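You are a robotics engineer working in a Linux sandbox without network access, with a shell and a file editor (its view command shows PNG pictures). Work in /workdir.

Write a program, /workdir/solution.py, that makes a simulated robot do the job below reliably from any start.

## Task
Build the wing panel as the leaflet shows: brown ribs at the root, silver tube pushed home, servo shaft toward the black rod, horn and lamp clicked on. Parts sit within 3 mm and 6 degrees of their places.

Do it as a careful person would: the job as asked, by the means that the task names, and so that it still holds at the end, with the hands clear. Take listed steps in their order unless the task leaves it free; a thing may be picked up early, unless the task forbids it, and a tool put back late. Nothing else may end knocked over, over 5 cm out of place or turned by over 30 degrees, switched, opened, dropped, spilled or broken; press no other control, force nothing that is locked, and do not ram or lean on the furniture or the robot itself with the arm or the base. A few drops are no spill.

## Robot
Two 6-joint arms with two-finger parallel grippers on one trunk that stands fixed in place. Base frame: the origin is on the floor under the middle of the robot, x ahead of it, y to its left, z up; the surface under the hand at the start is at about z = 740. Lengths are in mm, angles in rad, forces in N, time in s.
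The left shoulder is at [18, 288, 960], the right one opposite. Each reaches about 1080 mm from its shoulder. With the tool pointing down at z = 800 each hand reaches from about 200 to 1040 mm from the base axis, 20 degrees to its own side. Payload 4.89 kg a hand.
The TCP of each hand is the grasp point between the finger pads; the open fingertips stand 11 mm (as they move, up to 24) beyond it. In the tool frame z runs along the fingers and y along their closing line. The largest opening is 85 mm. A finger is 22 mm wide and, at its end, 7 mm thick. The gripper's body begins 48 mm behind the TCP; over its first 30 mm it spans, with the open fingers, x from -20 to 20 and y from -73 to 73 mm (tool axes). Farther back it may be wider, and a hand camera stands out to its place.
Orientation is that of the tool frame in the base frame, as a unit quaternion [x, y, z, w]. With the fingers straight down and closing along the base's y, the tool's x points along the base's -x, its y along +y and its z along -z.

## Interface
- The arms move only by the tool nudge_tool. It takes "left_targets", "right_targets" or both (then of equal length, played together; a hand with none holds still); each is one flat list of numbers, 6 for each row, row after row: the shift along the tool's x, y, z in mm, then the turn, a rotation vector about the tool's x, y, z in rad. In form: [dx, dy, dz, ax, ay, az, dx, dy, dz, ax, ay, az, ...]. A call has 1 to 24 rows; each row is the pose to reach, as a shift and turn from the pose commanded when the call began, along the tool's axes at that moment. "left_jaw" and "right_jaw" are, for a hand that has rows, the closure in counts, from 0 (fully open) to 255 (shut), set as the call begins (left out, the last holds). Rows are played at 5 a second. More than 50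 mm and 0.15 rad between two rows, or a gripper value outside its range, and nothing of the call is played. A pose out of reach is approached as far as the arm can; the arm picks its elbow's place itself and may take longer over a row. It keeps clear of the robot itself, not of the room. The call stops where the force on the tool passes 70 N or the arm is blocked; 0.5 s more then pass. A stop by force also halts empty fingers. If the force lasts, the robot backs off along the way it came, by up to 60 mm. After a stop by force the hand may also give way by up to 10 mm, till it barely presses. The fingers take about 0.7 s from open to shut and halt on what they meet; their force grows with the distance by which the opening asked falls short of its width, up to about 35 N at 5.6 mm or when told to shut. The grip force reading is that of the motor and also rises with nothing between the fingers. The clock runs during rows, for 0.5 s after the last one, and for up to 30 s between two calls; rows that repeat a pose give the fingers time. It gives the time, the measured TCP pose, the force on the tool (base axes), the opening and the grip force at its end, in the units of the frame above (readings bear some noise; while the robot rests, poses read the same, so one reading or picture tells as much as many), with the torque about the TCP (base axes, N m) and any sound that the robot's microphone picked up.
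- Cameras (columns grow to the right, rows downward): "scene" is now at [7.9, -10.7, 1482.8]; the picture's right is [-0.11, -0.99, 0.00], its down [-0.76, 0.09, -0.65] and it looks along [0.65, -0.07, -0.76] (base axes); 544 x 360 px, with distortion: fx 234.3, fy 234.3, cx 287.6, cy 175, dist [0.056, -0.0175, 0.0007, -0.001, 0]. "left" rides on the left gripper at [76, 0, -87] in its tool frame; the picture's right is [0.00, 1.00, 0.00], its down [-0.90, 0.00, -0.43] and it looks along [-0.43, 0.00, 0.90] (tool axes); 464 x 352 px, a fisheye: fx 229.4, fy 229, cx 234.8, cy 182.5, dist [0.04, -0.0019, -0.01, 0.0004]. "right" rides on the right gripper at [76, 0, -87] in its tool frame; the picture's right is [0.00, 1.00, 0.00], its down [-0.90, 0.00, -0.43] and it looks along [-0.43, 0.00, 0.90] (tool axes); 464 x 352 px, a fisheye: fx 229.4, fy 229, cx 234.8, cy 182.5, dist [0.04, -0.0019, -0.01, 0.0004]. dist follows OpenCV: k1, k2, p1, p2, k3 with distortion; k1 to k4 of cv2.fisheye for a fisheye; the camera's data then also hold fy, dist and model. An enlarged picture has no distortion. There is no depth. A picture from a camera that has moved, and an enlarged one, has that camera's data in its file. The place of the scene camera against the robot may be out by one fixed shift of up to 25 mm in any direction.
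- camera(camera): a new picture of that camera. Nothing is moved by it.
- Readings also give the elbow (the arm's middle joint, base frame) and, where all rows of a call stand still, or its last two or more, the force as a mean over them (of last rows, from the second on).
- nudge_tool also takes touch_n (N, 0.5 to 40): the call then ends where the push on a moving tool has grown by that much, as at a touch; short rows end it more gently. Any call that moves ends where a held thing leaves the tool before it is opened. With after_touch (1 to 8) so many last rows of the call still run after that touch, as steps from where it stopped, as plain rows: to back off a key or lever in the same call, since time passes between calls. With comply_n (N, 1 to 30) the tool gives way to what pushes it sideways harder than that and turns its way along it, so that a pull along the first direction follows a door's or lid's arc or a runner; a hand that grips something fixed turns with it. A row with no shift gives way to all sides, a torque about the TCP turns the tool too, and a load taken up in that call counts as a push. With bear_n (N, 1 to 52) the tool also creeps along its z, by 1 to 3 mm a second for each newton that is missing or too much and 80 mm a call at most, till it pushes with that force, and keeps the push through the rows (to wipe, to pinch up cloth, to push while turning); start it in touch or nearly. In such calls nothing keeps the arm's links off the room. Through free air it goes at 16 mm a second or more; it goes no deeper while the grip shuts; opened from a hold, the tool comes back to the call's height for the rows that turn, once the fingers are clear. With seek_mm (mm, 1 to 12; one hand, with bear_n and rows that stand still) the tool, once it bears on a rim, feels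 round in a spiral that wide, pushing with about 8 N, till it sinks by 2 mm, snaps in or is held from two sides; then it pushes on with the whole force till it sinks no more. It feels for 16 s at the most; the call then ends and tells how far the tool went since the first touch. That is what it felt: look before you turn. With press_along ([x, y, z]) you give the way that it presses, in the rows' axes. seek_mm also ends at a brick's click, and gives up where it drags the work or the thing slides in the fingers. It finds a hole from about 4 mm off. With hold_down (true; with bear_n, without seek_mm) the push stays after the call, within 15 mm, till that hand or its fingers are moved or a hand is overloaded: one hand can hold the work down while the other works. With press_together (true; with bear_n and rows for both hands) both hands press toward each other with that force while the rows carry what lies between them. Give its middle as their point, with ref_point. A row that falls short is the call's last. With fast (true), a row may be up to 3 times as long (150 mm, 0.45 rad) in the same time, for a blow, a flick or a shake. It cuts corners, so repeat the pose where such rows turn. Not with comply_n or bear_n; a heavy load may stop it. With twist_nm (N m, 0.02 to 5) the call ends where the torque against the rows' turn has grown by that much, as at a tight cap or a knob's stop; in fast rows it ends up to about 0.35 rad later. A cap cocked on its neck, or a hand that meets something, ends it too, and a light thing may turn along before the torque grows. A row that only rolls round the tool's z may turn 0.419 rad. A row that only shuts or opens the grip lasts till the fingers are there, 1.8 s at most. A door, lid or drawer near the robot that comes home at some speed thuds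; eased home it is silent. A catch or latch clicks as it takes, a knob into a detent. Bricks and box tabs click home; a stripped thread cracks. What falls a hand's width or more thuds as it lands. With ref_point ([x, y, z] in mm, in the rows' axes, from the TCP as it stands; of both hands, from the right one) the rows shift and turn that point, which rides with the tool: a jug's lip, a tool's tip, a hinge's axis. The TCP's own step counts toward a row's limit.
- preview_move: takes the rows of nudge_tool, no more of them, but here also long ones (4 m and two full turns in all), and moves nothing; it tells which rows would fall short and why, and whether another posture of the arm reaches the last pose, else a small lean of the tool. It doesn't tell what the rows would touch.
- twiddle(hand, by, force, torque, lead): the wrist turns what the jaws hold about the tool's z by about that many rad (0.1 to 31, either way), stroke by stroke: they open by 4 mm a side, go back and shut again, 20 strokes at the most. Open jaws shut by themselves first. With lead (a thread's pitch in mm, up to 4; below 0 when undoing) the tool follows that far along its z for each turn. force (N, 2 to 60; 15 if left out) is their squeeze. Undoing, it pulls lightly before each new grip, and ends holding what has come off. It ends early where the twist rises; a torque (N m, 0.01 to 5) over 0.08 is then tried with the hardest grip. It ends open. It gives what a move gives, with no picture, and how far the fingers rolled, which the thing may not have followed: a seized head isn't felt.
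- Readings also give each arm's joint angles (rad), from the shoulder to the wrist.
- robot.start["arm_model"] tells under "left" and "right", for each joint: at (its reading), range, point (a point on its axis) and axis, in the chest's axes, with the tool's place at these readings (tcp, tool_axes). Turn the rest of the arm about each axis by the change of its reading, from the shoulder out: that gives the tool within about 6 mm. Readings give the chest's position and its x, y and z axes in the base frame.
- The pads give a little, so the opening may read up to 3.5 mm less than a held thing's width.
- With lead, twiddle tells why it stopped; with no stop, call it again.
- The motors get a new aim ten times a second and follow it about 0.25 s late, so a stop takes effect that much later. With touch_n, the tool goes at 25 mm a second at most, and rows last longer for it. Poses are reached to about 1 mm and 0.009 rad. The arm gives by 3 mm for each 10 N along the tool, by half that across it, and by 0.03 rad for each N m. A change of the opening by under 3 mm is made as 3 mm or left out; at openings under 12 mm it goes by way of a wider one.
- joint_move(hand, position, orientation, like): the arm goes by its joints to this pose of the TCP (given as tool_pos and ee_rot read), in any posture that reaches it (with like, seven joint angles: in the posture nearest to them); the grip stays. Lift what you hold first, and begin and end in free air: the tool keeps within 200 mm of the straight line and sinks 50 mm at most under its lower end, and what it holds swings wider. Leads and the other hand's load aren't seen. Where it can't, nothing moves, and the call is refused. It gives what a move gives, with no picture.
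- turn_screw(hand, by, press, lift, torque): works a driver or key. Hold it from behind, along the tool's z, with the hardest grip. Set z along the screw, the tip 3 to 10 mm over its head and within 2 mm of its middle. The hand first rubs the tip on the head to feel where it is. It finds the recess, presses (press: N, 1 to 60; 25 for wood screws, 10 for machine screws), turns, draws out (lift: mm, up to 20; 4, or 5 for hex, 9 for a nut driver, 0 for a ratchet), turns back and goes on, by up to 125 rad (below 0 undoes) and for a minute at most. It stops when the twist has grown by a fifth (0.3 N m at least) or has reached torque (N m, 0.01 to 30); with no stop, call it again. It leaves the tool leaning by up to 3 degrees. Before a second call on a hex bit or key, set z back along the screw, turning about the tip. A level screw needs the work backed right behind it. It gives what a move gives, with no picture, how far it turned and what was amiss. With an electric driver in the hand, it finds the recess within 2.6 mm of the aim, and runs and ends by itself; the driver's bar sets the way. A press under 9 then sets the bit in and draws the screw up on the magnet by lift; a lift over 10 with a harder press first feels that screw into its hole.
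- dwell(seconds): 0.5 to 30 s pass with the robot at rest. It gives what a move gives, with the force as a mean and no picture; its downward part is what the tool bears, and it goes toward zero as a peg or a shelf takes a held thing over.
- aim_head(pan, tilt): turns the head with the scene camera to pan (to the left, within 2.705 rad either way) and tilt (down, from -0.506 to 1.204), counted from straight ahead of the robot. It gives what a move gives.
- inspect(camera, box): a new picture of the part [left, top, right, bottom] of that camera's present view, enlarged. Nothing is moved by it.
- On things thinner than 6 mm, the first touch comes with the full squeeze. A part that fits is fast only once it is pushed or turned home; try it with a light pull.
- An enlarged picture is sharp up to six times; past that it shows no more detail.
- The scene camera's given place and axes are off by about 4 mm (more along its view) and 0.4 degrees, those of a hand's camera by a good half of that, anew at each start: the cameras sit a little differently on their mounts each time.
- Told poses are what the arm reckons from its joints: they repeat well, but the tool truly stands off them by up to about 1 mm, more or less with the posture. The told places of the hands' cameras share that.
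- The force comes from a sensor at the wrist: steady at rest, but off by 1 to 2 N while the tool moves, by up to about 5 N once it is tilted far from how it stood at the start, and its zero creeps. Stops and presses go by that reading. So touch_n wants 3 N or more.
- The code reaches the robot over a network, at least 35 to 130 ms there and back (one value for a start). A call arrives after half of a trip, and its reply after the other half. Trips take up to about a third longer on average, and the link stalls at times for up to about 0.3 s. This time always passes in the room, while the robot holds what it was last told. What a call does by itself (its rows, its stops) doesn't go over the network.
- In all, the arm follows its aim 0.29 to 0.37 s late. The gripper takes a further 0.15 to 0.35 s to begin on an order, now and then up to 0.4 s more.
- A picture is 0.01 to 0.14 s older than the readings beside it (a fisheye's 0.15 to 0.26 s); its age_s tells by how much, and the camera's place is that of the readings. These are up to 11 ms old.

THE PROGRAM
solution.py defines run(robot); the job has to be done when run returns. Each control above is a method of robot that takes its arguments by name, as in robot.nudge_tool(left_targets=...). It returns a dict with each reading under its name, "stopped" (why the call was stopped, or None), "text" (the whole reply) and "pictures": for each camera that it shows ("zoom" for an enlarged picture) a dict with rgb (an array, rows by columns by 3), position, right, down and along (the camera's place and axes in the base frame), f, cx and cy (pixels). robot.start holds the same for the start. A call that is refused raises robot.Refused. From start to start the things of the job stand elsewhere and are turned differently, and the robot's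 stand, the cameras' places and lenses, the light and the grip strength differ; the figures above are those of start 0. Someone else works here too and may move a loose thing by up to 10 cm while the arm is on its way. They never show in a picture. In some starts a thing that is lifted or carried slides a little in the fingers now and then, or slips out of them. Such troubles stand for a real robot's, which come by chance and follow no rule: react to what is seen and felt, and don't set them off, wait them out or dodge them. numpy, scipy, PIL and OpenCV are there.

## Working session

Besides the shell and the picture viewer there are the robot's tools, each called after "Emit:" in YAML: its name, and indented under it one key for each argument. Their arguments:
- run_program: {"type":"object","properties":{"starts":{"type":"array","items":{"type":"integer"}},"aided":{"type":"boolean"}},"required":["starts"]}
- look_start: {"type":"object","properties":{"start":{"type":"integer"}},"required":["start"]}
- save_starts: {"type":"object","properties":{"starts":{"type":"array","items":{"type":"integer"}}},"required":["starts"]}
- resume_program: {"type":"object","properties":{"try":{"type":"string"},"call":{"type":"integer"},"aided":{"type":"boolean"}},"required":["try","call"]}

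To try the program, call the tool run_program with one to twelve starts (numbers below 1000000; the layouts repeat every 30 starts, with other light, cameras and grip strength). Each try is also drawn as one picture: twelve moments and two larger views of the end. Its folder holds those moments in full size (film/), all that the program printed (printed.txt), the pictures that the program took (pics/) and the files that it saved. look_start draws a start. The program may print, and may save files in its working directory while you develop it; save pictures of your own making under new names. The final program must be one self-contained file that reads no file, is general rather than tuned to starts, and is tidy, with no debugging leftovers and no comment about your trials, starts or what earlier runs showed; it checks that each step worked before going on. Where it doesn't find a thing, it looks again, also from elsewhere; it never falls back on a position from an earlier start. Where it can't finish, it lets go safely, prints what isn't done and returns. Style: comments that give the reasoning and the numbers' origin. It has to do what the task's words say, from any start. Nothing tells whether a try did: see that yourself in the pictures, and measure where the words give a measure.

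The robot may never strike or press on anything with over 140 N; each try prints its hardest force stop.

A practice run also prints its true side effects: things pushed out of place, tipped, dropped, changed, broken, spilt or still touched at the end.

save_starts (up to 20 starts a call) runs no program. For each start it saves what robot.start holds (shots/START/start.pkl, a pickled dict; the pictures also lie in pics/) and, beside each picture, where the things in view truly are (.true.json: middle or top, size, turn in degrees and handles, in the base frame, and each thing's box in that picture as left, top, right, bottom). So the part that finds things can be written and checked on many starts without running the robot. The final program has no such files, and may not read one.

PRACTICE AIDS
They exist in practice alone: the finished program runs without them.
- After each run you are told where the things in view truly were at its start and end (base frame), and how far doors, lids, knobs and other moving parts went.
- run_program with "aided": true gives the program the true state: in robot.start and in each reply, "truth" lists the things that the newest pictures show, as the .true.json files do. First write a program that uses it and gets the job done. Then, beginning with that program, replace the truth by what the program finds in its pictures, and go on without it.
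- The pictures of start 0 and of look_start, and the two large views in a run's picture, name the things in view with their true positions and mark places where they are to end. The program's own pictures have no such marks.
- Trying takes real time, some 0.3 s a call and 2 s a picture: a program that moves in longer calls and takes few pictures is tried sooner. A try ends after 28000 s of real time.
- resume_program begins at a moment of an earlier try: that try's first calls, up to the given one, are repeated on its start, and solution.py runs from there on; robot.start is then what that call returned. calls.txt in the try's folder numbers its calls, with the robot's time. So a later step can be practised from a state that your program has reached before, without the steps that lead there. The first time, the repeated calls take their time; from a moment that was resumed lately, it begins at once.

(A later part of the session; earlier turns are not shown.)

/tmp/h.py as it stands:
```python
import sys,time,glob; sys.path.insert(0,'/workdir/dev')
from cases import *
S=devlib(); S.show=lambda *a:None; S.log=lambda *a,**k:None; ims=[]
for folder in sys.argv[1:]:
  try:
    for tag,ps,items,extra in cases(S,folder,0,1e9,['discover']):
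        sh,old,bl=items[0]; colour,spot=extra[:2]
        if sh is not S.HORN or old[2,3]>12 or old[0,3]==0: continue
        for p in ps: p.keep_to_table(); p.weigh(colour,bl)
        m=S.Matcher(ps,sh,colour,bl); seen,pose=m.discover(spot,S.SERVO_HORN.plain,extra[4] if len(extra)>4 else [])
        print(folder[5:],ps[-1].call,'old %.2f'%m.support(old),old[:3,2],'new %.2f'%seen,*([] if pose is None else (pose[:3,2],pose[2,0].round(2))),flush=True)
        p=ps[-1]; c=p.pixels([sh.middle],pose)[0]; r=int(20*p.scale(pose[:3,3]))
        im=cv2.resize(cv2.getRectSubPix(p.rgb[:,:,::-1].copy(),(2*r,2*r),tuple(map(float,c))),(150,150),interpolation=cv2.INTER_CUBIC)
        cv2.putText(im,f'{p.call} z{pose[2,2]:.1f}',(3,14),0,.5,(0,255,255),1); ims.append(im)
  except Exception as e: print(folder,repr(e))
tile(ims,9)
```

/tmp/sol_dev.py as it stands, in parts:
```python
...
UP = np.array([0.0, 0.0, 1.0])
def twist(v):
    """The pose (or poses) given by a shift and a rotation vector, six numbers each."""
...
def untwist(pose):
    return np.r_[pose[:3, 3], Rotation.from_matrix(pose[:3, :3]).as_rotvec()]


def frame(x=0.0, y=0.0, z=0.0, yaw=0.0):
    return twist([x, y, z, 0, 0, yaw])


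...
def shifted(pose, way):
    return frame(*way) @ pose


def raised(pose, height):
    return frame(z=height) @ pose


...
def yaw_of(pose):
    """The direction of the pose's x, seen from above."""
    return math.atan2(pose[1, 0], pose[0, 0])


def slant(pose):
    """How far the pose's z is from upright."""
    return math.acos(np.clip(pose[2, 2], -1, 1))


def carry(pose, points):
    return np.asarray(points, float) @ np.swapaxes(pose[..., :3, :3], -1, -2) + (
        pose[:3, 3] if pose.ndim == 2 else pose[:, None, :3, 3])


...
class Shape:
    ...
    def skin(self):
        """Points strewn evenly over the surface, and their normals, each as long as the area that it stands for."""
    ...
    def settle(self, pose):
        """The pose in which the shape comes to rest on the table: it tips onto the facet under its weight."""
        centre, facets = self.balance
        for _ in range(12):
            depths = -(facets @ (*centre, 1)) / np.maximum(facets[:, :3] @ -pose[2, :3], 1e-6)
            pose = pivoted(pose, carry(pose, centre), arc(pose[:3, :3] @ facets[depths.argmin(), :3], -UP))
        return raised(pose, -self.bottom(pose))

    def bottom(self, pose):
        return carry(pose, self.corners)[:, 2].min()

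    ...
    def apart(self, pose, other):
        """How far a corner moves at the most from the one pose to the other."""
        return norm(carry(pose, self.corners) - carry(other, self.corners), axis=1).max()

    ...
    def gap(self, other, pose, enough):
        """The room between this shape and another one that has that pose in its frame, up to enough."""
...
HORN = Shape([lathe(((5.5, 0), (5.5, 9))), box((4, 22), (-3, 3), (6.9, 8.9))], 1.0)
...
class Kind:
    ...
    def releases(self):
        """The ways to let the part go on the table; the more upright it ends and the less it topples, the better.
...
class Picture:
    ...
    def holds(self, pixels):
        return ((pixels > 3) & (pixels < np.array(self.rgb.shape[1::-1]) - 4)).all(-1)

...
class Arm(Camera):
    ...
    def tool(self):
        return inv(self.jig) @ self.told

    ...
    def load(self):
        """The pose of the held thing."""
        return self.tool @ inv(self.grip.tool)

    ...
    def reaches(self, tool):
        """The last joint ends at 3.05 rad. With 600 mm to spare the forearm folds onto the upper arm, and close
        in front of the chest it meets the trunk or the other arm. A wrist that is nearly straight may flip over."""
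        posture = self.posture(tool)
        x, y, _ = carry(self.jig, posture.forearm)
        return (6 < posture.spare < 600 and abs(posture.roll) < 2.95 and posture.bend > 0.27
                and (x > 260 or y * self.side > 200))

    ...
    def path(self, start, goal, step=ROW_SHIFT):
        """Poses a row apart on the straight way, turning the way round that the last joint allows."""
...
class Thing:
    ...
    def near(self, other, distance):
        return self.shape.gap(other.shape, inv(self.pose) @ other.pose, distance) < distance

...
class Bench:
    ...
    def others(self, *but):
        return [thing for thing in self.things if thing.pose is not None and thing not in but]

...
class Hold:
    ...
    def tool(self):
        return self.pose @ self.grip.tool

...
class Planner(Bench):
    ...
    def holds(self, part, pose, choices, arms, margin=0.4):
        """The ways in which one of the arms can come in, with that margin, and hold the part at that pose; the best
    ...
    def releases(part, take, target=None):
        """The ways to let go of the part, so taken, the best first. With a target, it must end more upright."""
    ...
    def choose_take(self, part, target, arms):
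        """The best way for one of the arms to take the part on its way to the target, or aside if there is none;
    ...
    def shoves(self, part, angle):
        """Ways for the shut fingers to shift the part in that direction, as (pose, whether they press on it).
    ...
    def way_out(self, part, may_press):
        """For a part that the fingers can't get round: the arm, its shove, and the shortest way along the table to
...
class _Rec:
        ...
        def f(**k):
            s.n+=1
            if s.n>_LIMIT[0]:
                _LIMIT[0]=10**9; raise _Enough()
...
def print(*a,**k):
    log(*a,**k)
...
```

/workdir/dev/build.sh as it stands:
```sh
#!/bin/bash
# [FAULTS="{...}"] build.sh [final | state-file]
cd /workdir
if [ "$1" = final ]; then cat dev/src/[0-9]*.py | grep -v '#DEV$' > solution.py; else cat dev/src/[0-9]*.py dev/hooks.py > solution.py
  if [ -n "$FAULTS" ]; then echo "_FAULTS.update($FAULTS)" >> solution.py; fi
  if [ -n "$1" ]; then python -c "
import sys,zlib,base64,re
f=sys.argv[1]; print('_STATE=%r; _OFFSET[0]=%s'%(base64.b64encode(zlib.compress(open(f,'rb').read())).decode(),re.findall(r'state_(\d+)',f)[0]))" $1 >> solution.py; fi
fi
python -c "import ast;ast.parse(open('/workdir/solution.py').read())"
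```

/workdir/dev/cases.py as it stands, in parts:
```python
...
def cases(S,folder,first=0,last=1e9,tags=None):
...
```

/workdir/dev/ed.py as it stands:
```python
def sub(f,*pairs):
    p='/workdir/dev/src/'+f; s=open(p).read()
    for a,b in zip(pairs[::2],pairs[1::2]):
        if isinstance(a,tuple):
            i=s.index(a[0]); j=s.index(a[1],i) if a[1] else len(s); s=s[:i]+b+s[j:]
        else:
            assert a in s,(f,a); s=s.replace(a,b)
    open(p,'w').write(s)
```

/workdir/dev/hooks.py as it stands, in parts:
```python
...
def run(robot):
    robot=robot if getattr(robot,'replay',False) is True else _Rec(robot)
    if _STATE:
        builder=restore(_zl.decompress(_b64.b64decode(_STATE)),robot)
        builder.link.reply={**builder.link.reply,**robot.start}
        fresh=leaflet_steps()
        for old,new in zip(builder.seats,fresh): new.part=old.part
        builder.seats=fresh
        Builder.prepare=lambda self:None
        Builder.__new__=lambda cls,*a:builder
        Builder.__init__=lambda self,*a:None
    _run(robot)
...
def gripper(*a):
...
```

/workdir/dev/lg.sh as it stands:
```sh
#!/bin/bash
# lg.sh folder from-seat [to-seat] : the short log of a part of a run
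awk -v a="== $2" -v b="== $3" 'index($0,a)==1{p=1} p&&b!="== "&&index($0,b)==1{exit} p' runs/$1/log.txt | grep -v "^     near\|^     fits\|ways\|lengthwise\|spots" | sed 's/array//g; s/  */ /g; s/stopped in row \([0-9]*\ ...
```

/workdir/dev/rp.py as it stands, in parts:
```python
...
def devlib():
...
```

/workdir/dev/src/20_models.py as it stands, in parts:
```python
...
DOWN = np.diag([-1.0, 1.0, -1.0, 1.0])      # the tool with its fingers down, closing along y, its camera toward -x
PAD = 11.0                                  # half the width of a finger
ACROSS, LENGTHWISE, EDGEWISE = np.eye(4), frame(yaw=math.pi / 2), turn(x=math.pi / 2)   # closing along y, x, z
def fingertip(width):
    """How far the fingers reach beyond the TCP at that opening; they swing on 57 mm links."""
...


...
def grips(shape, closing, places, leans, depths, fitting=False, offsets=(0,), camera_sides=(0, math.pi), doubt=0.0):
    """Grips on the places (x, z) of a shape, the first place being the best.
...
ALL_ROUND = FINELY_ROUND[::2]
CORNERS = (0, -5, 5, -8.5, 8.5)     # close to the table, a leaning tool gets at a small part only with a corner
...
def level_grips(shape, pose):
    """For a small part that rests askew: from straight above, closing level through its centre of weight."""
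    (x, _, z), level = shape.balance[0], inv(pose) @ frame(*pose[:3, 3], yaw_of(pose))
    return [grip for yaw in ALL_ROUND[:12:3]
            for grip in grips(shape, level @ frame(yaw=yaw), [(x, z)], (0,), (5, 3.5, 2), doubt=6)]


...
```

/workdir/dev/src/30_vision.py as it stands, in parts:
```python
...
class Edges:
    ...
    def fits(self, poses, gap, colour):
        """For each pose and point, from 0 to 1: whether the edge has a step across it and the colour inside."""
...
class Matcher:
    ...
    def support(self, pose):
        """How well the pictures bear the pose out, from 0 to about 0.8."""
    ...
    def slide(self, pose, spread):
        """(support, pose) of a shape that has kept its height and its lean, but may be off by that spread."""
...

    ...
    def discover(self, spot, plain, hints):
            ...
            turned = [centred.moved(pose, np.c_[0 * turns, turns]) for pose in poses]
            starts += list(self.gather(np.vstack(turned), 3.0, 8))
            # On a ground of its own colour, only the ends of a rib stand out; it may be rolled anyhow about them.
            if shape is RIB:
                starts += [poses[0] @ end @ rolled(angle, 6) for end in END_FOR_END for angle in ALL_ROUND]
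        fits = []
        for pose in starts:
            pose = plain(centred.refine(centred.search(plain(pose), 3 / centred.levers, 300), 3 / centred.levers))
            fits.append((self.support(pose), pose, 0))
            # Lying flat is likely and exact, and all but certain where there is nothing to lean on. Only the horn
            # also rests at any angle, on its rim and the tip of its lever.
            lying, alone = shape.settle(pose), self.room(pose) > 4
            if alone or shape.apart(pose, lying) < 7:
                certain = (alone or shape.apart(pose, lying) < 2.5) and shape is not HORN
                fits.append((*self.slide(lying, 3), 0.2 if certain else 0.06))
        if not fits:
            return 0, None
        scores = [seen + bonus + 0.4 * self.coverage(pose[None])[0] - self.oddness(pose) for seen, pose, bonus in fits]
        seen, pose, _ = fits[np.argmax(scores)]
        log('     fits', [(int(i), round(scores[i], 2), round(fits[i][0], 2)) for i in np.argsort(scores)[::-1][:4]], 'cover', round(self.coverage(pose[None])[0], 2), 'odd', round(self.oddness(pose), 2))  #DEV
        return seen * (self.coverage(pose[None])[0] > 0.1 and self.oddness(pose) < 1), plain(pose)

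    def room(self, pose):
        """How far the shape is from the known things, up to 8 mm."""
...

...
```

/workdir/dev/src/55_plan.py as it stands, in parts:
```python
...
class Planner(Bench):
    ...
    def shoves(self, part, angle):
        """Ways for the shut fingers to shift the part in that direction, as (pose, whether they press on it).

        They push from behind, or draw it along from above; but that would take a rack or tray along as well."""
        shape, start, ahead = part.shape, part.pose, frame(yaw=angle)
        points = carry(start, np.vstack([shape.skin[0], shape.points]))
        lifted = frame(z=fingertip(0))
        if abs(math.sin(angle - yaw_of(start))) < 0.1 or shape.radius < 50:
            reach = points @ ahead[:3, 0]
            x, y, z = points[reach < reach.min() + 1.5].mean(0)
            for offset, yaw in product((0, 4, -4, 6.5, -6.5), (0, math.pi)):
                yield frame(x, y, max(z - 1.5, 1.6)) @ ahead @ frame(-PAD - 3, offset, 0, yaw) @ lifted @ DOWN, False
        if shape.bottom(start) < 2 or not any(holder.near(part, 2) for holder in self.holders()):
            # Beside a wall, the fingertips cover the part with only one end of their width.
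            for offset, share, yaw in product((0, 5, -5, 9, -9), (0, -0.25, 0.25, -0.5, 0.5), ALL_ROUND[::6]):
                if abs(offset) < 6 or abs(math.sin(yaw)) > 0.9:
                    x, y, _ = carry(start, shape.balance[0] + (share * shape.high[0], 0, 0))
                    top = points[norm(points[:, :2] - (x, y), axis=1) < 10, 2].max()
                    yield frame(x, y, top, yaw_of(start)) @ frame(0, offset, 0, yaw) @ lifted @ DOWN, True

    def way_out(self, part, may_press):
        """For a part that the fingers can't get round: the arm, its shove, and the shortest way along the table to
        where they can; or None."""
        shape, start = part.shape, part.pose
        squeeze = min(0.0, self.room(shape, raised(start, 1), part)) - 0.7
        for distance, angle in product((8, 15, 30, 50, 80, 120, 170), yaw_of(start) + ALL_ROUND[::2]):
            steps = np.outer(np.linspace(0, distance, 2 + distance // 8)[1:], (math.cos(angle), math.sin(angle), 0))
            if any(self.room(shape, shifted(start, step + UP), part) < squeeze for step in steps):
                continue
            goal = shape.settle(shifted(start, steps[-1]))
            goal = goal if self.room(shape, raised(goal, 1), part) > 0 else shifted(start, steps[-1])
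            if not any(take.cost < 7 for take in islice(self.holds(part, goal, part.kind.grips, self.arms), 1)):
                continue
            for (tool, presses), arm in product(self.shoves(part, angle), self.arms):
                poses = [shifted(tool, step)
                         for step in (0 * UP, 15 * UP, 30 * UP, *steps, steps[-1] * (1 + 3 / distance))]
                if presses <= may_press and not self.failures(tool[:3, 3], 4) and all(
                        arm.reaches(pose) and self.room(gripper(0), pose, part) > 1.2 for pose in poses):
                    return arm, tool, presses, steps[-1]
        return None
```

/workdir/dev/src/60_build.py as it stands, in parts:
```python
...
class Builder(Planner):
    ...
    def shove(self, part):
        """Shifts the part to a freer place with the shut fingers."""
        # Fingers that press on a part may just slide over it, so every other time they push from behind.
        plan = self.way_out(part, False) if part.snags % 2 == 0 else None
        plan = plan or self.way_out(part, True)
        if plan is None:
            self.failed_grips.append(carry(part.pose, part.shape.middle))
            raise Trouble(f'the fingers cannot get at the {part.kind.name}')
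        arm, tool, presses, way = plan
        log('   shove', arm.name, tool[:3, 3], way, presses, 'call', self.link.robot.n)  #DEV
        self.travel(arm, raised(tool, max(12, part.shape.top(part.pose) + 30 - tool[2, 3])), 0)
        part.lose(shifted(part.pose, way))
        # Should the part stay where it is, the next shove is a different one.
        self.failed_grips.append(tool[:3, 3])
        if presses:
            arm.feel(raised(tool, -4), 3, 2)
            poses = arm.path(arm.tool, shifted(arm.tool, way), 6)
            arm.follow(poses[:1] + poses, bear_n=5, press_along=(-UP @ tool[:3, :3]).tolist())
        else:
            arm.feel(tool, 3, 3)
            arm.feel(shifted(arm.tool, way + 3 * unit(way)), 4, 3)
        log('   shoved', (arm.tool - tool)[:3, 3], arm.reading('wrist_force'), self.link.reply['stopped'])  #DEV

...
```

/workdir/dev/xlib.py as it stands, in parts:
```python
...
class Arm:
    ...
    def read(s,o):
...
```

View /tmp/m.png

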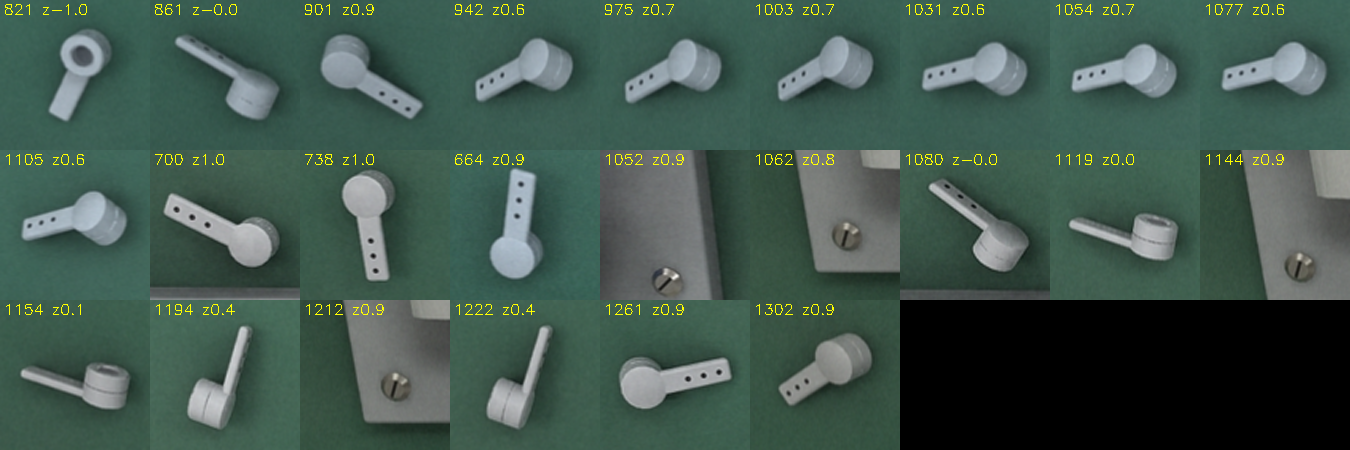

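```bash
cd /workdir; cat > /tmp/e4.py <<'EOF'
import sys,re; sys.path.insert(0,'/workdir/dev')
from ed import sub
sub('30_vision.py',
('            fits.append((self.support(pose), pose, 0))','        if not fits:'),
'''            # Lying on the table is likely and exact, and all but certain where there is nothing to lean on. The horn
            # also rests rolled by any angle, on its rim and the tip of its lever.
            propped = shape is HORN and carry(pose, (22, 0, 8))[2] < 4
            fits.append((self.support(pose), pose, 0.2 * propped))
            lying, alone = shape.settle(pose), self.room(pose) > 4
            if alone or shape.apart(pose, lying) < 7:
                fits.append((*self.slide(lying, 3), 0.2 if alone or shape.apart(pose, lying) < 2.5 else 0.06))
''')
EOF
python /tmp/e4.py; timeout 570 python /tmp/h.py runs/045_start7 runs/044_start15 runs/042_start4 runs/041_start15 | cut -c1-100
```

```text
045_start7 821 old 0.51 [ 0.  0. -1.] new 0.52 [ 0.22  0.35 -0.91] -0.04
045_start7 861 old 0.49 [-0.87  0.49 -0.  ] new 0.49 [-0.87  0.49 -0.  ] -0.11
045_start7 901 old 0.47 [-0. -0. -1.] new 0.53 [0.33 0.15 0.93] -0.34
045_start7 942 old 0.46 [ 0. -0. -1.] new 0.59 [-0.52 -0.53  0.67] -0.28
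045_start7 975 old 0.46 [ 0. -0. -1.] new 0.59 [-0.48 -0.52  0.71] -0.29
045_start7 1003 old 0.61 [-0.5  -0.55  0.67] new 0.60 [-0.5  -0.55  0.67] -0.31
045_start7 1031 old 0.57 [-0.65 -0.41  0.64] new 0.58 [-0.62 -0.44  0.65] -0.33
045_start7 1054 old 0.58 [-0.65 -0.41  0.64] new 0.58 [-0.53 -0.4   0.75] -0.3
045_start7 1077 old 0.43 [ 0. -0.  1.] new 0.58 [-0.62 -0.43  0.66] -0.32
045_start7 1105 old 0.56 [-0.65 -0.41  0.64] new 0.56 [-0.63 -0.44  0.64] -0.33
044_start15 700 old 0.55 [-0. -0.  1.] new 0.55 [-0. -0.  1.] -0.0
044_start15 738 old 0.52 [ 0. -0.  1.] new 0.52 [ 0. -0.  1.] -0.0
042_start4 664 old 0.50 [-0.  0.  1.] new 0.50 [-0.  0.  1.] -0.0
041_start15 1052 old 0.27 [-0.3  -0.14  0.94] new 0.27 [-0.36 -0.06  0.93] -0.34
041_start15 1062 old 0.31 [-0.35 -0.04  0.93] new 0.32 [0.47 0.29 0.83] -0.39
041_start15 1080 old 0.51 [-0.78  0.62 -0.  ] new 0.51 [-0.78  0.62 -0.  ] -0.11
041_start15 1119 old 0.49 [ 0.95 -0.3   0.  ] new 0.49 [ 0.95 -0.3   0.  ] -0.11
041_start15 1144 old 0.31 [-0.3   0.2   0.93] new 0.29 [-0.4  -0.01  0.92] -0.39
041_start15 1154 old 0.49 [ 0.95 -0.3   0.  ] new 0.49 [ 0.95 -0.3   0.  ] -0.11
041_start15 1194 old 0.38 [0.35 0.94 0.  ] new 0.44 [0.27 0.89 0.36] -0.17
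041_start15 1212 old 0.31 [-0.27  0.04  0.96] new 0.28 [ 0.4  -0.06  0.91] -0.41
041_start15 1222 old 0.41 [0.35 0.94 0.  ] new 0.47 [0.25 0.87 0.42] -0.23
041_start15 1261 old 0.50 [ 0. -0. -1.] new 0.59 [0.05 0.36 0.93] -0.35
041_start15 1302 old 0.44 [ 0. -0.  1.] new 0.51 [-0.09 -0.38  0.92] -0.29
```

```bash
cd /workdir; ls runs/045_start7/state_*; cat > /tmp/p.py <<'EOF'
import sys,time,glob; sys.path.insert(0,'/workdir/dev')
from cases import *
S=devlib(); S.show=lambda *a:None
folder='runs/045_start7'
call=max(int(f.split('_')[-1][:-4]) for f in glob.glob(folder+'/state_*.pkl'))
b=load(S,folder,call); seat=b.seats[-1]; part=[t for t in b.things if t.kind is S.SERVO_HORN][0]
base=[t for t in b.things if t.kind is S.AILERON_SERVO][0]
for tag,ps,items,extra in cases(S,folder,1030,1036,['sight']):
    part.pose=items[0][1]
for roll in (0,0.35,-0.35,-0.7):
    P=part.pose; 
    pose=P@S.twist([0,0,0,roll,0,0]); pose=S.raised(pose,-S.HORN.bottom(pose)); part.pose=pose
    t=time.time(); take=b.choose_take(part,seat.target,b.arms)
    print('roll',roll,pose[:3,2],take and (take.arm.name,round(take.cost,1),round(take.grip.width,1),round(S.slant(take.tool@S.DOWN),2),take.grip.fitting),round(time.time()-t,1))
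    if take:
        print('   rel',[(r.rest,round(r.topple,2),round(r.cost,1),round(S.HORN.bottom(r.pose),1)) for r in b.releases(part,take,seat.target)[:4]])
    part.pose=P
folder='runs/045_start2'; b=load(S,folder,341); seat=b.seats[3]
part=[t for t in b.things if t.kind is S.BROWN_RIB and not t.placed][0]
for tag,ps,items,extra in cases(S,folder,358,362,['sight']): part.pose=items[0][1]
for mp in (False,True):
    t=time.time(); w=b.way_out(part,mp); print(mp,w and (w[0].name,w[1][:3,3],w[2],w[3]),round(time.time()-t,1))
EOF
python /tmp/p.py
```

```text
runs/045_start7/state_108.pkl
runs/045_start7/state_132.pkl
runs/045_start7/state_156.pkl
runs/045_start7/state_181.pkl
runs/045_start7/state_205.pkl
runs/045_start7/state_229.pkl
runs/045_start7/state_253.pkl
runs/045_start7/state_372.pkl
runs/045_start7/state_407.pkl
runs/045_start7/state_46.pkl
runs/045_start7/state_523.pkl
runs/045_start7/state_560.pkl
runs/045_start7/state_595.pkl
runs/045_start7/state_671.pkl
runs/045_start7/state_701.pkl
runs/045_start7/state_725.pkl
runs/045_start7/state_784.pkl
runs/045_start7/state_84.pkl
roll 0 [-0.65 -0.42  0.64] ('left', 6.7, 20.2, 0.0, False) 1.0
   rel [(0.0, 0.52, 11.9, 2.4), (0.0, 0.39, 12.5, 5.3), (0.0, 0.26, 13.1, 8.1), (0.0, 0.13, 13.7, 10.8)]
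roll 0.35 [-0.85 -0.39  0.36] ('left', 5.2, 27.7, 0.23, False) 1.5
   rel [(0.0, 0.39, 8.0, 0.0), (0.0, 0.52, 8.2, 0.0)]
roll -0.35 [-0.36 -0.39  0.84] ('left', 6.4, 21.0, 0.0, False) 0.5
   rel [(0.0, 0.26, 10.3, 3.0), (0.0, 0.13, 10.5, 4.7), (0.0, 0.39, 10.9, 3.1), (0.0, 0.0, 11.2, 8.0)]
roll -0.7 [-0.04 -0.32  0.95] ('left', 4.0, 11.0, 0.16, True) 0.4
   rel [(0.0, 0.13, 2.8, 0.8), (0.0, 0.26, 2.8, 0.0), (0.0, 0.0, 3.0, 2.2), (0.0, 0.0, 3.0, 2.2)]
False None 3.6
True ('right', array([  64.  , -416.61,   35.64]), True, array([ 4.68, 14.25,  0.  ])) 1.2
```

```bash
cd /workdir; cat > /tmp/e5.py <<'EOF'
import sys,re; sys.path.insert(0,'/workdir/dev')
from ed import sub
sub('30_vision.py',
'''            propped = shape is HORN and carry(pose, (22, 0, 8))[2] < 4
''','''            propped = shape is HORN and pose[2, 2] > 0 and carry(pose, (22, 0, 8))[2] < 4
''')
sub('20_models.py','''    return [grip for yaw in ALL_ROUND[:12:3]
            for grip in grips(shape, level @ frame(yaw=yaw), [(x, z)], (0,), (5, 3.5, 2), doubt=6)]
''','''    return [grip for closing in (ACROSS, LENGTHWISE)
            for grip in grips(shape, level @ closing, [(x, z)], (0, -0.4, 0.4), (4, 2.5), offsets=CORNERS[:3], doubt=6)]
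''')
sub('55_plan.py',
('        points = carry(start, np.vstack([shape.skin[0], shape.points]))','        if shape.bottom(start) < 2 or'),
'''        outline = np.vstack([shape.skin[0], shape.points])
        points, lifted = carry(start, outline), frame(z=fingertip(0))

        def behind(stretch, distance):
            """The fingertips at that distance behind those points, and 2.5 mm below their rear edge."""
            reach = stretch @ ahead[:3, 0]
            rear = stretch[reach < reach.min() + 1.5]
            return frame(*rear[:, :2].mean(0), max(rear[:, 2].max() - 2.5, 1.6)) @ ahead @ frame(-distance)

        if abs(math.sin(angle - yaw_of(start))) < 0.1 or shape.radius < 50:
            for offset, yaw in product((0, 4, -4, 6.5, -6.5), (0, math.pi)):
                yield behind(points, PAD + 3) @ frame(0, offset, 0, yaw) @ lifted @ DOWN, False
        elif abs(math.cos(angle - yaw_of(start))) < 0.1:
            # Sideways, a long part is pushed with a finger's back, wherever along it there is room for that.
            for share, side in product((0, 0.4, -0.4, 0.8, -0.8), (1, -1)):
                stretch = points[abs(outline[:, 0] - share * shape.high[0]) < PAD]
                yield behind(stretch, 10) @ frame(yaw=side * math.pi / 2) @ lifted @ DOWN, False
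''')
EOF
python /tmp/e5.py; sed -i 's/^for roll in (0,0.35,-0.35,-0.7):/for roll in (0,0.2,-0.2,-0.35):/' /tmp/p.py; python /tmp/p.py
```

```text
roll 0 [-0.65 -0.42  0.64] ('left', 9.9, 28.5, 0.4, False) 0.9
   rel [(0.0, 0.39, 11.5, 2.2), (0.0, 0.26, 11.6, 4.4), (0.0, 0.13, 11.8, 6.1), (0.0, 0.13, 11.9, 6.6)]
roll 0.2 [-0.77 -0.41  0.49] ('left', 4.7, 27.7, 0.2, False) 0.2
   rel [(0.0, 0.13, 5.8, 0.0), (0.0, 0.26, 6.1, 0.0), (0.0, 0.39, 6.3, 0.0), (0.0, 0.52, 6.6, 0.0)]
roll -0.2 [-0.49 -0.41  0.77] ('left', 9.8, 28.7, 0.4, False) 0.6
   rel [(0.0, 0.26, 10.4, 2.1), (0.0, 0.13, 10.4, 3.9), (0.0, 0.13, 10.6, 4.2), (0.0, 0.26, 10.6, 2.0)]
roll -0.35 [-0.36 -0.39  0.84] ('left', 10.0, 28.8, 0.4, False) 0.5
   rel [(0.0, 0.26, 9.1, 0.0), (0.0, 0.13, 9.4, 2.0), (0.0, 0.0, 10.0, 4.7), (0.0, 0.0, 10.0, 4.7)]
False None 2.9
True ('right', array([  64.  , -416.61,   35.64]), True, array([ 4.68, 14.25,  0.  ])) 0.9
```

```bash
cd /workdir; sed -i 's/^        fresh=leaflet_steps()/        for a in builder.arms: a.aim=a.aim if norm((a.aim-a.told)[:3,3])<3 else a.told\n        fresh=leaflet_steps()/' dev/hooks.py; cat > /tmp/p2.py <<'EOF'
import sys,time,glob; sys.path.insert(0,'/workdir/dev')
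from cases import *
S=devlib(); S.show=lambda *a:None
folder='runs/045_start2'; b=load(S,folder,341); seat=b.seats[3]
part=[t for t in b.things if t.kind is S.BROWN_RIB and not t.placed][0]
for tag,ps,items,extra in cases(S,folder,358,362,['sight']): part.pose=items[0][1]
print(S.untwist(part.pose)*S.DEG)
for t in b.others(part):
    if part.near(t,30): print(t.kind and t.kind.name, t.pose[:3,3], part.shape.gap(t.shape,S.inv(part.pose)@t.pose,30))
ang=S.yaw_of(part.pose)+np.pi/2
for tool,pr in b.shoves(part,ang):
    if not pr: print(tool[:3,3], round(b.room(S.gripper(0),tool,part),1), round(b.room(S.gripper(0),S.raised(tool,15),part),1),[a.reaches(tool) for a in b.arms])
for d in (8,15,30):
    st=S.shifted(part.pose,d*np.array([np.cos(ang),np.sin(ang),0])); g=part.shape.settle(st)
    print(d,b.room(part.shape,S.raised(st,1),part),b.room(part.shape,S.raised(g,1),part),[round(t.cost,1) for t in S.islice(b.holds(part,g,part.kind.grips,b.arms),1)])
EOF
python /tmp/p2.py
```

```text
[  72.87 -426.99   10.17 -108.     -9.8     9.99]
None [0. 0. 0.] 24.039922176067336
None [  70.77 -533.51    0.49] 1.7867577774666978
balsa rib [  62.19 -444.55    5.96] 6.479440418342843
[  75.73 -436.61   33.77] -3.7 -3.7 [False, True]
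[  75.73 -436.61   33.77] -3.7 -3.7 [False, True]
[ 108.74 -429.66   32.57] -3.2 -0.4 [False, True]
[ 108.74 -429.66   32.57] -3.2 -0.4 [False, True]
[  38.96 -444.3    34.98] -3.4 -3.4 [False, True]
[  38.96 -444.3    34.98] -3.4 -3.4 [False, True]
[ 141.19 -422.89   31.37] 0.6 4.8 [False, True]
[ 141.19 -422.89   31.37] 0.6 4.8 [False, True]
[  12.22 -449.52   35.46] -3.4 -3.4 [False, True]
[  12.22 -449.52   35.46] -3.4 -3.4 [False, True]
8 1.0 0.9999999999999996 [7.8]
15 1.0 0.9999999999999996 [6.3]
30 -0.8058863021269076 -0.7936370293452342 []
```

```bash
cd /workdir; python - <<'EOF'
import sys; sys.path.insert(0,'/workdir/dev')
from ed import sub
sub('55_plan.py','behind(stretch, 10)','behind(stretch, 9)','(0, 0.4, -0.4, 0.8, -0.8), (1, -1)','(0, 0.45, -0.45, 0.9, -0.9), (1, -1)')
EOF
python /tmp/p.py | tail -2; FAULTS="{'only':['rib 3'],'limit':400}" dev/build.sh runs/045_start2/state_341.pkl
```

```text
False ('right', array([ 149.39, -420.14,   31.09]), False, array([-3.08, 14.68,  0.  ])) 1.3
True ('right', array([  64.  , -416.61,   35.64]), True, array([ 4.68, 14.25,  0.  ])) 0.9
```

Emit:
resume_program:
  try: "045_start2"
  call: 341
  aided: true

```text
start 2: the program ran to its end; ended at 1314 s after 404 calls; force stops 0; side effects: none; picture: runs/046_start2/film.png
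truly, at the start (base frame, mm): spruce spar middle [494.0, -50.0, 757.0], turned -90.0 degrees; spruce spar middle [528.0, -50.0, 757.0], turned -90.0 degrees; spruce spar middle [562.0, -50.0, 757.0], turned -90.0 degrees; plywood rib middle [743.0, -448.0, 759.0], turned -84.0 degrees; plywood rib middle [733.0, -359.0, 759.0], turned -84.0 degrees; plywood rib middle [750.0, -508.0, 759.0], turned -84.0 degrees; balsa rib middle [730.0, -329.0, 759.0], turned -84.0 degrees; balsa rib middle [740.0, -418.0, 759.0], turned -84.0 degrees; balsa rib middle [747.0, -478.0, 759.0], turned -84.0 degrees; balsa rib middle [737.0, -389.0, 759.0], turned -84.0 degrees; white wing tip middle [549.0, -458.0, 757.0], turned -144.0 degrees; carbon rod middle [679.0, 343.0, 757.0], turned 0.0 degrees; aluminium joiner tube middle [679.0, 307.0, 758.0], turned 0.0 degrees; trailing edge strip middle [680.0, 386.0, 756.0], turned 0.0 degrees; servo mount middle [794.0, 193.0, 747.0], turned -23.0 degrees; aileron servo middle [657.0, 233.0, 757.0], turned 7.0 degrees
truly, at the end (base frame, mm): spruce spar middle [494.0, -50.0, 757.0], turned -90.0 degrees; spruce spar middle [668.0, -48.0, 773.0], turned -90.0 degrees; spruce spar middle [587.0, -50.0, 745.0], turned -90.0 degrees; plywood rib middle [693.0, 115.0, 784.0], turned -90.0 degrees; plywood rib middle [712.0, -276.0, 744.0], turned 93.0 degrees; plywood rib middle [692.0, 70.0, 784.0], turned -90.0 degrees; balsa rib middle [889.0, -504.0, 754.0], turned 0.0 degrees; balsa rib middle [734.0, -396.0, 759.0], turned -83.0 degrees; balsa rib middle [742.0, -455.0, 759.0], turned -83.0 degrees; balsa rib middle [730.0, -366.0, 759.0], turned -83.0 degrees; white wing tip middle [549.0, -458.0, 757.0], turned -144.0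 degrees; carbon rod middle [679.0, 343.0, 757.0], turned 0.0 degrees; aluminium joiner tube middle [679.0, 307.0, 758.0], turned 0.0 degrees; trailing edge strip middle [680.0, 386.0, 756.0], turned 0.0 degrees; servo mount middle [794.0, 193.0, 747.0], turned -23.0 degrees; aileron servo middle [657.0, 233.0, 757.0], turned 7.0 degrees
rib 3: the fingers met something on their way to the brown rib
rib 3: the fingers met something on their way to the brown rib
rib 3: the fingers met something on their way to the brown rib
rib 3: the fingers did not close on the brown rib
rib 3: the fingers met something on their way to the brown rib
rib 3: the fingers did not close on the brown rib
FAILED rib 3 
given up
OFF: []
```

```bash
cd /workdir; dev/lg.sh 046_start2 "rib 3" "zzz" | cut -c1-170 | grep -v "sight\|make room None"| head -70; python dev/cases.py runs/046_start2 0 1000 6 0.45 sight
```

```text
== rib 3 call 0 t 532.5
 discover [54. -413. 15.] 0.63 (([69.98, -413.98, 5.48]), ([0.98, 0.2 , -0.03]), ([-0.2 , 0.93, -0.3])) call 16
 shove right [149.14 -420.16 30.72] [-3.08 14.68 0.] False call 20
 shoved [-3.75 17.92 0.12] [0.8, -0.7, 0.6] None
 discover [51. -413. 15.] 0.61 (([68.12, -410.13, 5.19]), ([0.95, 0.31, -0.05]), ([-0.31, 0.9 , -0.3])) call 43
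 shove right [62.68 -413.53 35.47] [3.14 14.67 0.] True call 47
 shoved [3.37 14.82 -5.24] [0.1, -1.0, 2.9] None
 discover [51. -413. 15.] 0.61 (([68.07, -410.08, 5.09]), ([0.95, 0.31, -0.05]), ([-0.31, 0.91, -0.28])) call 69
 shove right [147.76 -408.17 29.66] [-4.62 14.27 0.] False call 73
 shoved [-5.1 17.12 -0.18] [0.7, -1.0, 1.0] None
 discover [48. -407. 15.] 0.63 (([65.25, -403.61, 6.]), ([0.91, 0.41, -0.04]), ([-0.41, 0.91, -0.03])) call 95
 grasp right [12. 0. 10.] dir [0. 1. -0.] w 26.2 lean 0.05 roll 0.4 cost 7.3 call 102
rib 3: the fingers met something on their way to the brown rib
 discover [48. -407. 15.] 0.63 (([65.2 , -403.49, 5.64]), ([0.91, 0.41, -0.04]), ([-0.41, 0.91, -0.03])) call 120
 grasp right [12. 0. 10.] dir [0. 1. -0.] w 26.2 lean 0.05 roll 0.4 cost 8.8 call 127
rib 3: the fingers met something on their way to the brown rib
 discover [48. -407. 15.] 0.63 (([65.15, -403.67, 6.3]), ([0.91, 0.41, -0.03]), ([-0.41, 0.91, 0.03])) call 145
 grasp right [12. 0. 10.] dir [0. 1. -0.] w 26.2 lean 0.04 roll 0.42 cost 8.7 call 152
rib 3: the fingers met something on their way to the brown rib
 discover [48. -407. 15.] 0.64 (([65.02, -403.69, 6.08]), ([0.91, 0.41, -0.04]), ([-0.41, 0.91, 0.01])) call 170
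 make room ('balsa rib', ([62.19, -444.55, 5.96]))
 grasp right [0. 0. 19.] dir [0. 0. -1.] w 4.0 lean 0.0 roll 0.18 cost 0.0 call 181
 closed 3.9 miss [0.2 0.14 -0.42 -0. 0.1 0.11] force [0.2, -0.6, 1.0]
 lay down [220. -620. 0. 0. 0. 90.01] call 185
 discover [48. -410. 15.] 0.64 (([64.85, -403.66, 6.12]), ([0.91, 0.41, -0.04]), ([-0.41, 0.91, -0.01])) call 210
 grasp right [-42. 0. 10.] dir [0. 1. -0.] w 28.0 lean 0.04 roll 0.44 cost 4.4 call 217
 closed 8.1 miss [0.21 0.28 1.1 0.32 0.04 -0.04] force [-1.0, 1.1, 9.1]
rib 3: the fingers did not close on the brown rib
 refit balsa rib [-1.14 6.87 -0.23 0.02 -0.03 0.45] 0.09 0.65
 discover [47. -406. 15.] 0.49 (([65.33, -400.79, 2.76]), ([0.95, 0.32, -0.]), ([-0.32, 0.95, -0.])) call 240
 grasp right [-10. 0. 10.] dir [0. 1. -0.] w 28.0 lean 0.0 roll 0.32 cost 7.8 call 248
rib 3: the fingers met something on their way to the brown rib
 discover [47. -406. 15.] 0.49 (([65.15, -400.8 , 2.79]), ([0.95, 0.32, -0.]), ([-0.32, 0.95, -0.])) call 266
 refit None [0.44 5.49 0.56 -0.09 -0.14 0.6] 0.23 0.36
 refit balsa rib [-0.39 -5.91 -0.32 -0. -0. -0.61] 0.17 0.61
 discover [55. -509. 15.] 0.61 (([65.13, -400.73, 5.42]), ([0.95, 0.31, -0.05]), ([-0.31, 0.92, -0.25])) call 274
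 discover [-173. -150. 15.] 0.27 (([-174.45, -142.24, 11.62]), ([-0.24, -0.97, 0.1]), ([-0.86, 0.26, 0.44])) call 284
 discover [65. -400. 0.] 0.49 (([65.34, -401.51, 2.61]), ([0.95, 0.32, 0.]), ([-0.32, 0.95, -0.])) call 294
 shove right [162.49 -379.65 28.43] [-14.25 -4.69 0.] False call 298
 shoved [-16.76 -5.32 0.28] [0.5, 0.0, 1.0] None
 discover [33. -407. 15.] 0.65 (([50.83, -402.46, 5.17]), ([0.96, 0.27, -0.04]), ([-0.27, 0.93, -0.24])) call 321
 grasp right [-58. 0. 10.] dir [0. 1. -0.] w 26.9 lean 0.24 roll 0.21 cost 6.9 call 328
 closed 0.0 miss [-0.03 0.2 -1.24 0.11 -0.05 0.16] force [-0.5, -1.0, 3.7]
rib 3: the fingers did not close on the brown rib
 refit None [-1.21 15.89 0.08 -0.17 0.06 -0.09] 0.22 0.41
 discover [39. -421. 15.] 0.63 (([49.89, -391.64, 4.87]), ([0.97, 0.25, -0.02]), ([-0.26, 0.96, -0.14])) call 351
 shove right [43.84 -394.79 32.53] [-7.72 2.11 0.] True call 355
 shoved [-6.6 2.17 -0.21] [1.8, -0.7, 3.9] None
 discover [32. -395. 15.] 0.49 (([47.14, -391.53, 2.89]), ([0.96, 0.26, 0.]), ([-0.26, 0.96, -0.])) call 377
 shove right [146.94 -382.36 28.64] [-14.5 -3.86 0.] False call 381
 shoved [-16.59 -5.32 2.63] [0.4, 0.1, 0.7] None
FAILED rib 3 
given up
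Not done: rib 3, rib 4, rib 5, rib 6, rib 7, wing tip, front top spar, rear top spar, trailing edge, black rod, silver tube, servo moun
OFF: []
```

View /tmp/m.png

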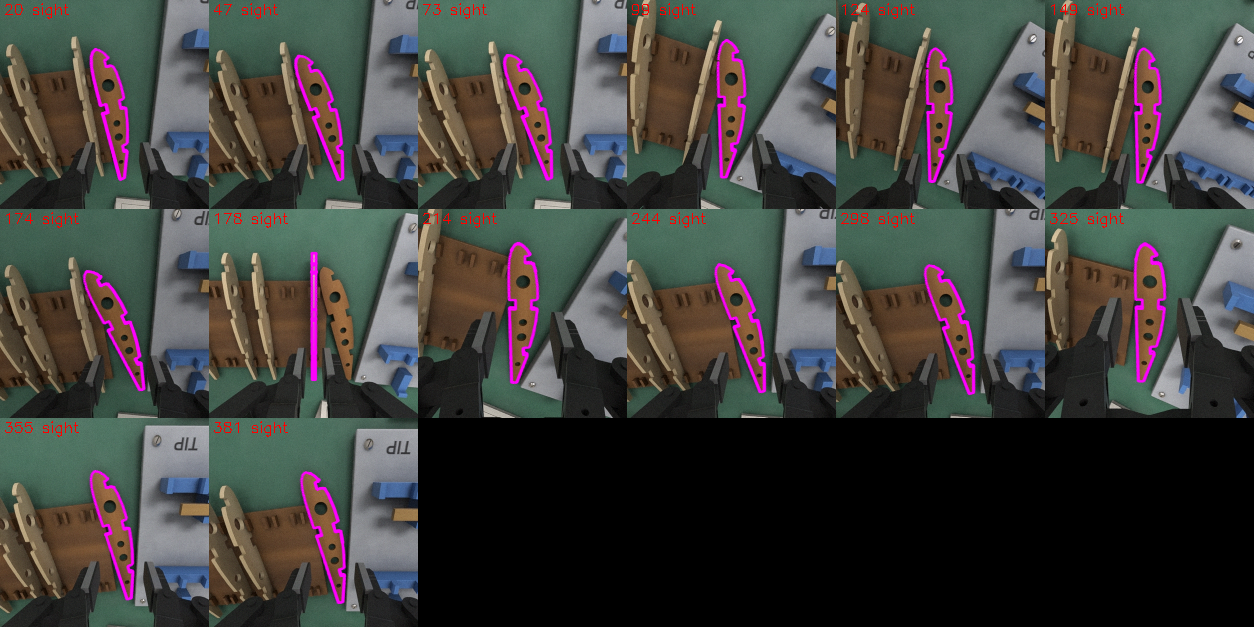

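```bash
cd /workdir; for f in runs/0*/log.txt; do awk -v F=${f:5:12} '/ grasp /{g=$NF; inj=0} /INJECT/{inj=1} /DROP/{if(!inj){s=$0; getline n; gsub(/ +/," ",s); print F, "graspcall", g, substr(s,1,90), "|", substr(n,1,22)}}' $f; done | cut -c1-170 | tail -50; echo; echo grasps: $(cat runs/0*/log.txt | grep -c " closed ")
```

```text
018_start0/l graspcall   DROP at [-0.32 -0.23 55.9 -0. 0. 0. ] |      ways [0.68, 0.56]
018_start0/l graspcall   DROP at [ 0.34 -0.13 25. 0. -0. 0.11] |      ways [0.67, 0.54]
020_start4/l graspcall   DROP at [-111.83 196.99 45.65 -0.55 -0.17 9.19] call 167 t 211.9 |      ways [0.52, 0.16]
020_start5/l graspcall   DROP at [ 98.46 258.16 45.86 0.15 0.2 -19.32] call 182 t 257.3 |      ways [0.34, 0.04]
022_start12/ graspcall 49  DROP at [ -50.39 -164.26 64.59 0.08 -0.2 -89.94] width 0.0 call 56 | lower spar: the spar s
022_start12/ graspcall 226  DROP at [ 82.11 -495.81 45.51 -0.21 -0.08 4.34] width 0.0 call 231 | rib 5: the balsa rib s
023_start12/ graspcall 243  DROP at [ 83.77 -526. 45.59 -0.32 -0. 4.49] width 0.0 call 248 | rib 6: the balsa rib s
025_start11/ graspcall 130  DROP at [ 99.66 -469.32 45.42 -0.08 -0.11 -25.22] width 0.0 call 135 | rib 1: the brown rib s
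025_start2/l graspcall 653  DROP at [ 11.79 191.55 39.19 -0.11 -0.01 -0.33] width 0.0 call 657 | silver tube: the silve
026_start16/ graspcall 231  DROP at [ 64.34 -422.13 30.11 -0.02 -0.11 2.12] width 0.0 call 235 | rib 4: the balsa rib s
033_start11/ graspcall 100  DROP at [ 61.64 -550.4 29.66 -0.07 -0.07 -25.12] width 0.0 call 104 | rib 2: the brown rib s
033_start2/l graspcall 158  DROP at [ 73.83 -564.63 30.74 -0.44 0.02 6.4 ] width 0.0 call 162 | rib 2: the brown rib s
037_start16/ graspcall 158  DROP at [ 24.5 -45.77 57.04 -0.29 0.02 0.04] width 0.0 call 165 | rib 2: the brown rib s
041_start4/l graspcall 51  DROP at [-124.66 -132.43 55.43 -0.21 0.16 90.19] width 0.0 call 56 | lower spar: the spar s
041_start4/l graspcall 120  DROP at [ 108.66 -462.46 30.04 -0.1 -0.05 -12.76] width 0.0 call 124 | rib 1: the brown rib s
042_start0/l graspcall 83  DROP at [ 42.28 -451.16 30.31 0.19 0.06 -3.51] width 0.0 call 87 | rib 1: the brown rib s
042_start1/l graspcall 108  DROP at [ 68.25 -569.44 29.98 -0.05 -0.07 1.8 ] width 0.0 call 112 | rib 2: the brown rib s
042_start1/l graspcall 186  DROP at [ 64.66 -449.03 31.28 0.18 -0.13 1.65] width 0.0 call 190 | rib 4: the balsa rib s
042_start1/l graspcall 282  DROP at [ 67.2 -539.62 31.54 0.3 -0.1 1.96] width 0.0 call 286 | rib 6: the balsa rib s
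043_start1/l graspcall 265  DROP at [ -6.06 187.88 92.69 0.16 0.02 4.04] width 0.0 call 270 | silver tube: the silve
044_start12/ graspcall 252  DROP at [ -87.76 -497.27 27.58 -0.13 -0.07 80.05] width 0.0 call 256 | wing tip: the wing tip
045_start8/l graspcall 417  DROP at [ 99.28 -372.15 57.43 89.75 0.05 0.4 ] width 0.0 call 423 | rib 7: the balsa rib s

grasps: 1373
```

```bash
cd /workdir; cat > /tmp/e6.py <<'EOF'
import sys,re; sys.path.insert(0,'/workdir/dev')
from ed import sub
old=open('/workdir/dev/src_v5/55_plan.py').read()
a=old.index('        points = carry(start, np.vstack([shape.skin[0], shape.points]))'); b=old.index('        if shape.bottom(start) < 2 or')
sub('55_plan.py',('        outline = np.vstack([shape.skin[0], shape.points])','        if shape.bottom(start) < 2 or'),old[a:b],
('    def way_out(self, part, may_press):','            goal = shape.settle(shifted'),
'''    def way_out(self, part, may_press, limit):
        """For a part that the fingers can't get round: the arm, its shove, and the shortest way along the table to
        where they can at a cost below the limit; or None. The part may glance off things at up to 0.08 rad."""
        shape, start = part.shape, part.pose
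        squeeze = min(0.0, self.room(shape, raised(start, 1), part)) - 0.7
        for distance, angle in product((8, 15, 30, 50, 80, 120, 170), yaw_of(start) + ALL_ROUND[::2]):
            steps = np.outer(np.linspace(0, distance, 2 + distance // 8)[1:], (math.cos(angle), math.sin(angle), 0))
            if any(self.room(shape, shifted(start, step + UP), part) < max(squeeze - 0.08 * norm(step), -1.9)
                   for step in steps):
                continue
''','take.cost < 7 for take','take.cost < limit for take')
sub('60_build.py',('        # Fingers that press on a part may just','        if plan is None:'),
'''        # Pushing is surer than drawing along from above, where the fingers may just slide over the part.
        plan = self.way_out(part, False, 4) or self.way_out(part, False, 7) or self.way_out(part, True, 7)
''')
EOF
python /tmp/e6.py; cat > /tmp/p2.py <<'EOF'
import sys,time,glob; sys.path.insert(0,'/workdir/dev')
from cases import *
S=devlib(); S.show=lambda *a:None
folder='runs/045_start2'; b=load(S,folder,341); seat=b.seats[3]
part=[t for t in b.things if t.kind is S.BROWN_RIB and not t.placed][0]
for tag,ps,items,extra in cases(S,folder,358,362,['sight']): part.pose=items[0][1]
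for mp,l in ((False,4),(False,7)):
    t=time.time(); w=b.way_out(part,mp,l); print(mp,w and (w[0].name,w[1][:3,3],w[2],w[3]),round(time.time()-t,1))
for ang in (S.yaw_of(part.pose),S.yaw_of(part.pose)+np.pi):
  u=np.array([np.cos(ang),np.sin(ang),0])
  for d in (15,30,50,80,120,170):
    st=S.shifted(part.pose,d*u); g=part.shape.settle(st)
    g = g if b.room(part.shape, S.raised(g, 1), part) > 0 else st
    print(d,round(b.room(part.shape,S.raised(st,1),part),1),[round(t.cost,1) for t in S.islice(b.holds(part,g,part.kind.grips,b.arms),1)],
      'pusher',max(round(min(b.room(S.gripper(0),S.shifted(tool,k*u),part) for k in range(0,d+4,8)),1) for tool,pr in b.shoves(part,ang) if not pr))
EOF
python /tmp/p2.py
```

```text
False None 3.5
False None 3.5
15 1.0 [] pusher 2.8
30 1.0 [] pusher 2.8
50 0.2 [] pusher 2.8
80 -10.6 [] pusher 2.8
120 -11.9 [4.9] pusher 2.8
170 -13.5 [] pusher 2.8
15 1.0 [] pusher 4.6
30 1.0 [] pusher 4.6
50 1.0 [] pusher 4.6
80 0.5 [] pusher 3.4
120 -0.5 [4.9] pusher 0.0
170 1.0 [4.6] pusher -1.1
```

```bash
cd /workdir; cat > /tmp/e7.py <<'EOF'
import sys,re; sys.path.insert(0,'/workdir/dev')
from ed import sub
sub('55_plan.py',
('        where they can at a cost below the limit; or None. The part','            goal = shape.settle(shifted'),
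'''        where they can at a cost below the limit; or None."""
        shape, start = part.shape, part.pose
        squeeze = min(0.0, self.room(shape, raised(start, 1), part)) - 0.7
        # Ways a little off its own length take a long part along whatever it lies against.
        angles = yaw_of(start) + np.r_[ALL_ROUND[::2], 0.12, -0.12, math.pi + 0.12, math.pi - 0.12]
        for distance, angle in product((8, 15, 30, 50, 80, 120, 170), angles):
            steps = np.outer(np.linspace(0, distance, 2 + distance // 8)[1:], (math.cos(angle), math.sin(angle), 0))
            if any(self.room(shape, shifted(start, step + UP), part) < squeeze for step in steps):
                continue
''','if abs(math.sin(angle - yaw_of(start))) < 0.1 or','if abs(math.sin(angle - yaw_of(start))) < 0.2 or')
sub('60_build.py','self.way_out(part, False, 4) or','self.way_out(part, False, 5) or')
EOF
python /tmp/e7.py; sed -i 's/(False,4)/(False,5)/' /tmp/p2.py; python /tmp/p2.py | head -2;  FAULTS="{'only':['rib 3'],'limit':400}" dev/build.sh runs/045_start2/state_341.pkl
```

```text
False ('right', array([ 169.12, -405.18,   28.48]), False, array([-119.55,  -10.37,    0.  ])) 4.4
False ('right', array([ -26.7 , -434.7 ,   32.72]), False, array([28.41,  9.62,  0.  ])) 2.7
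```

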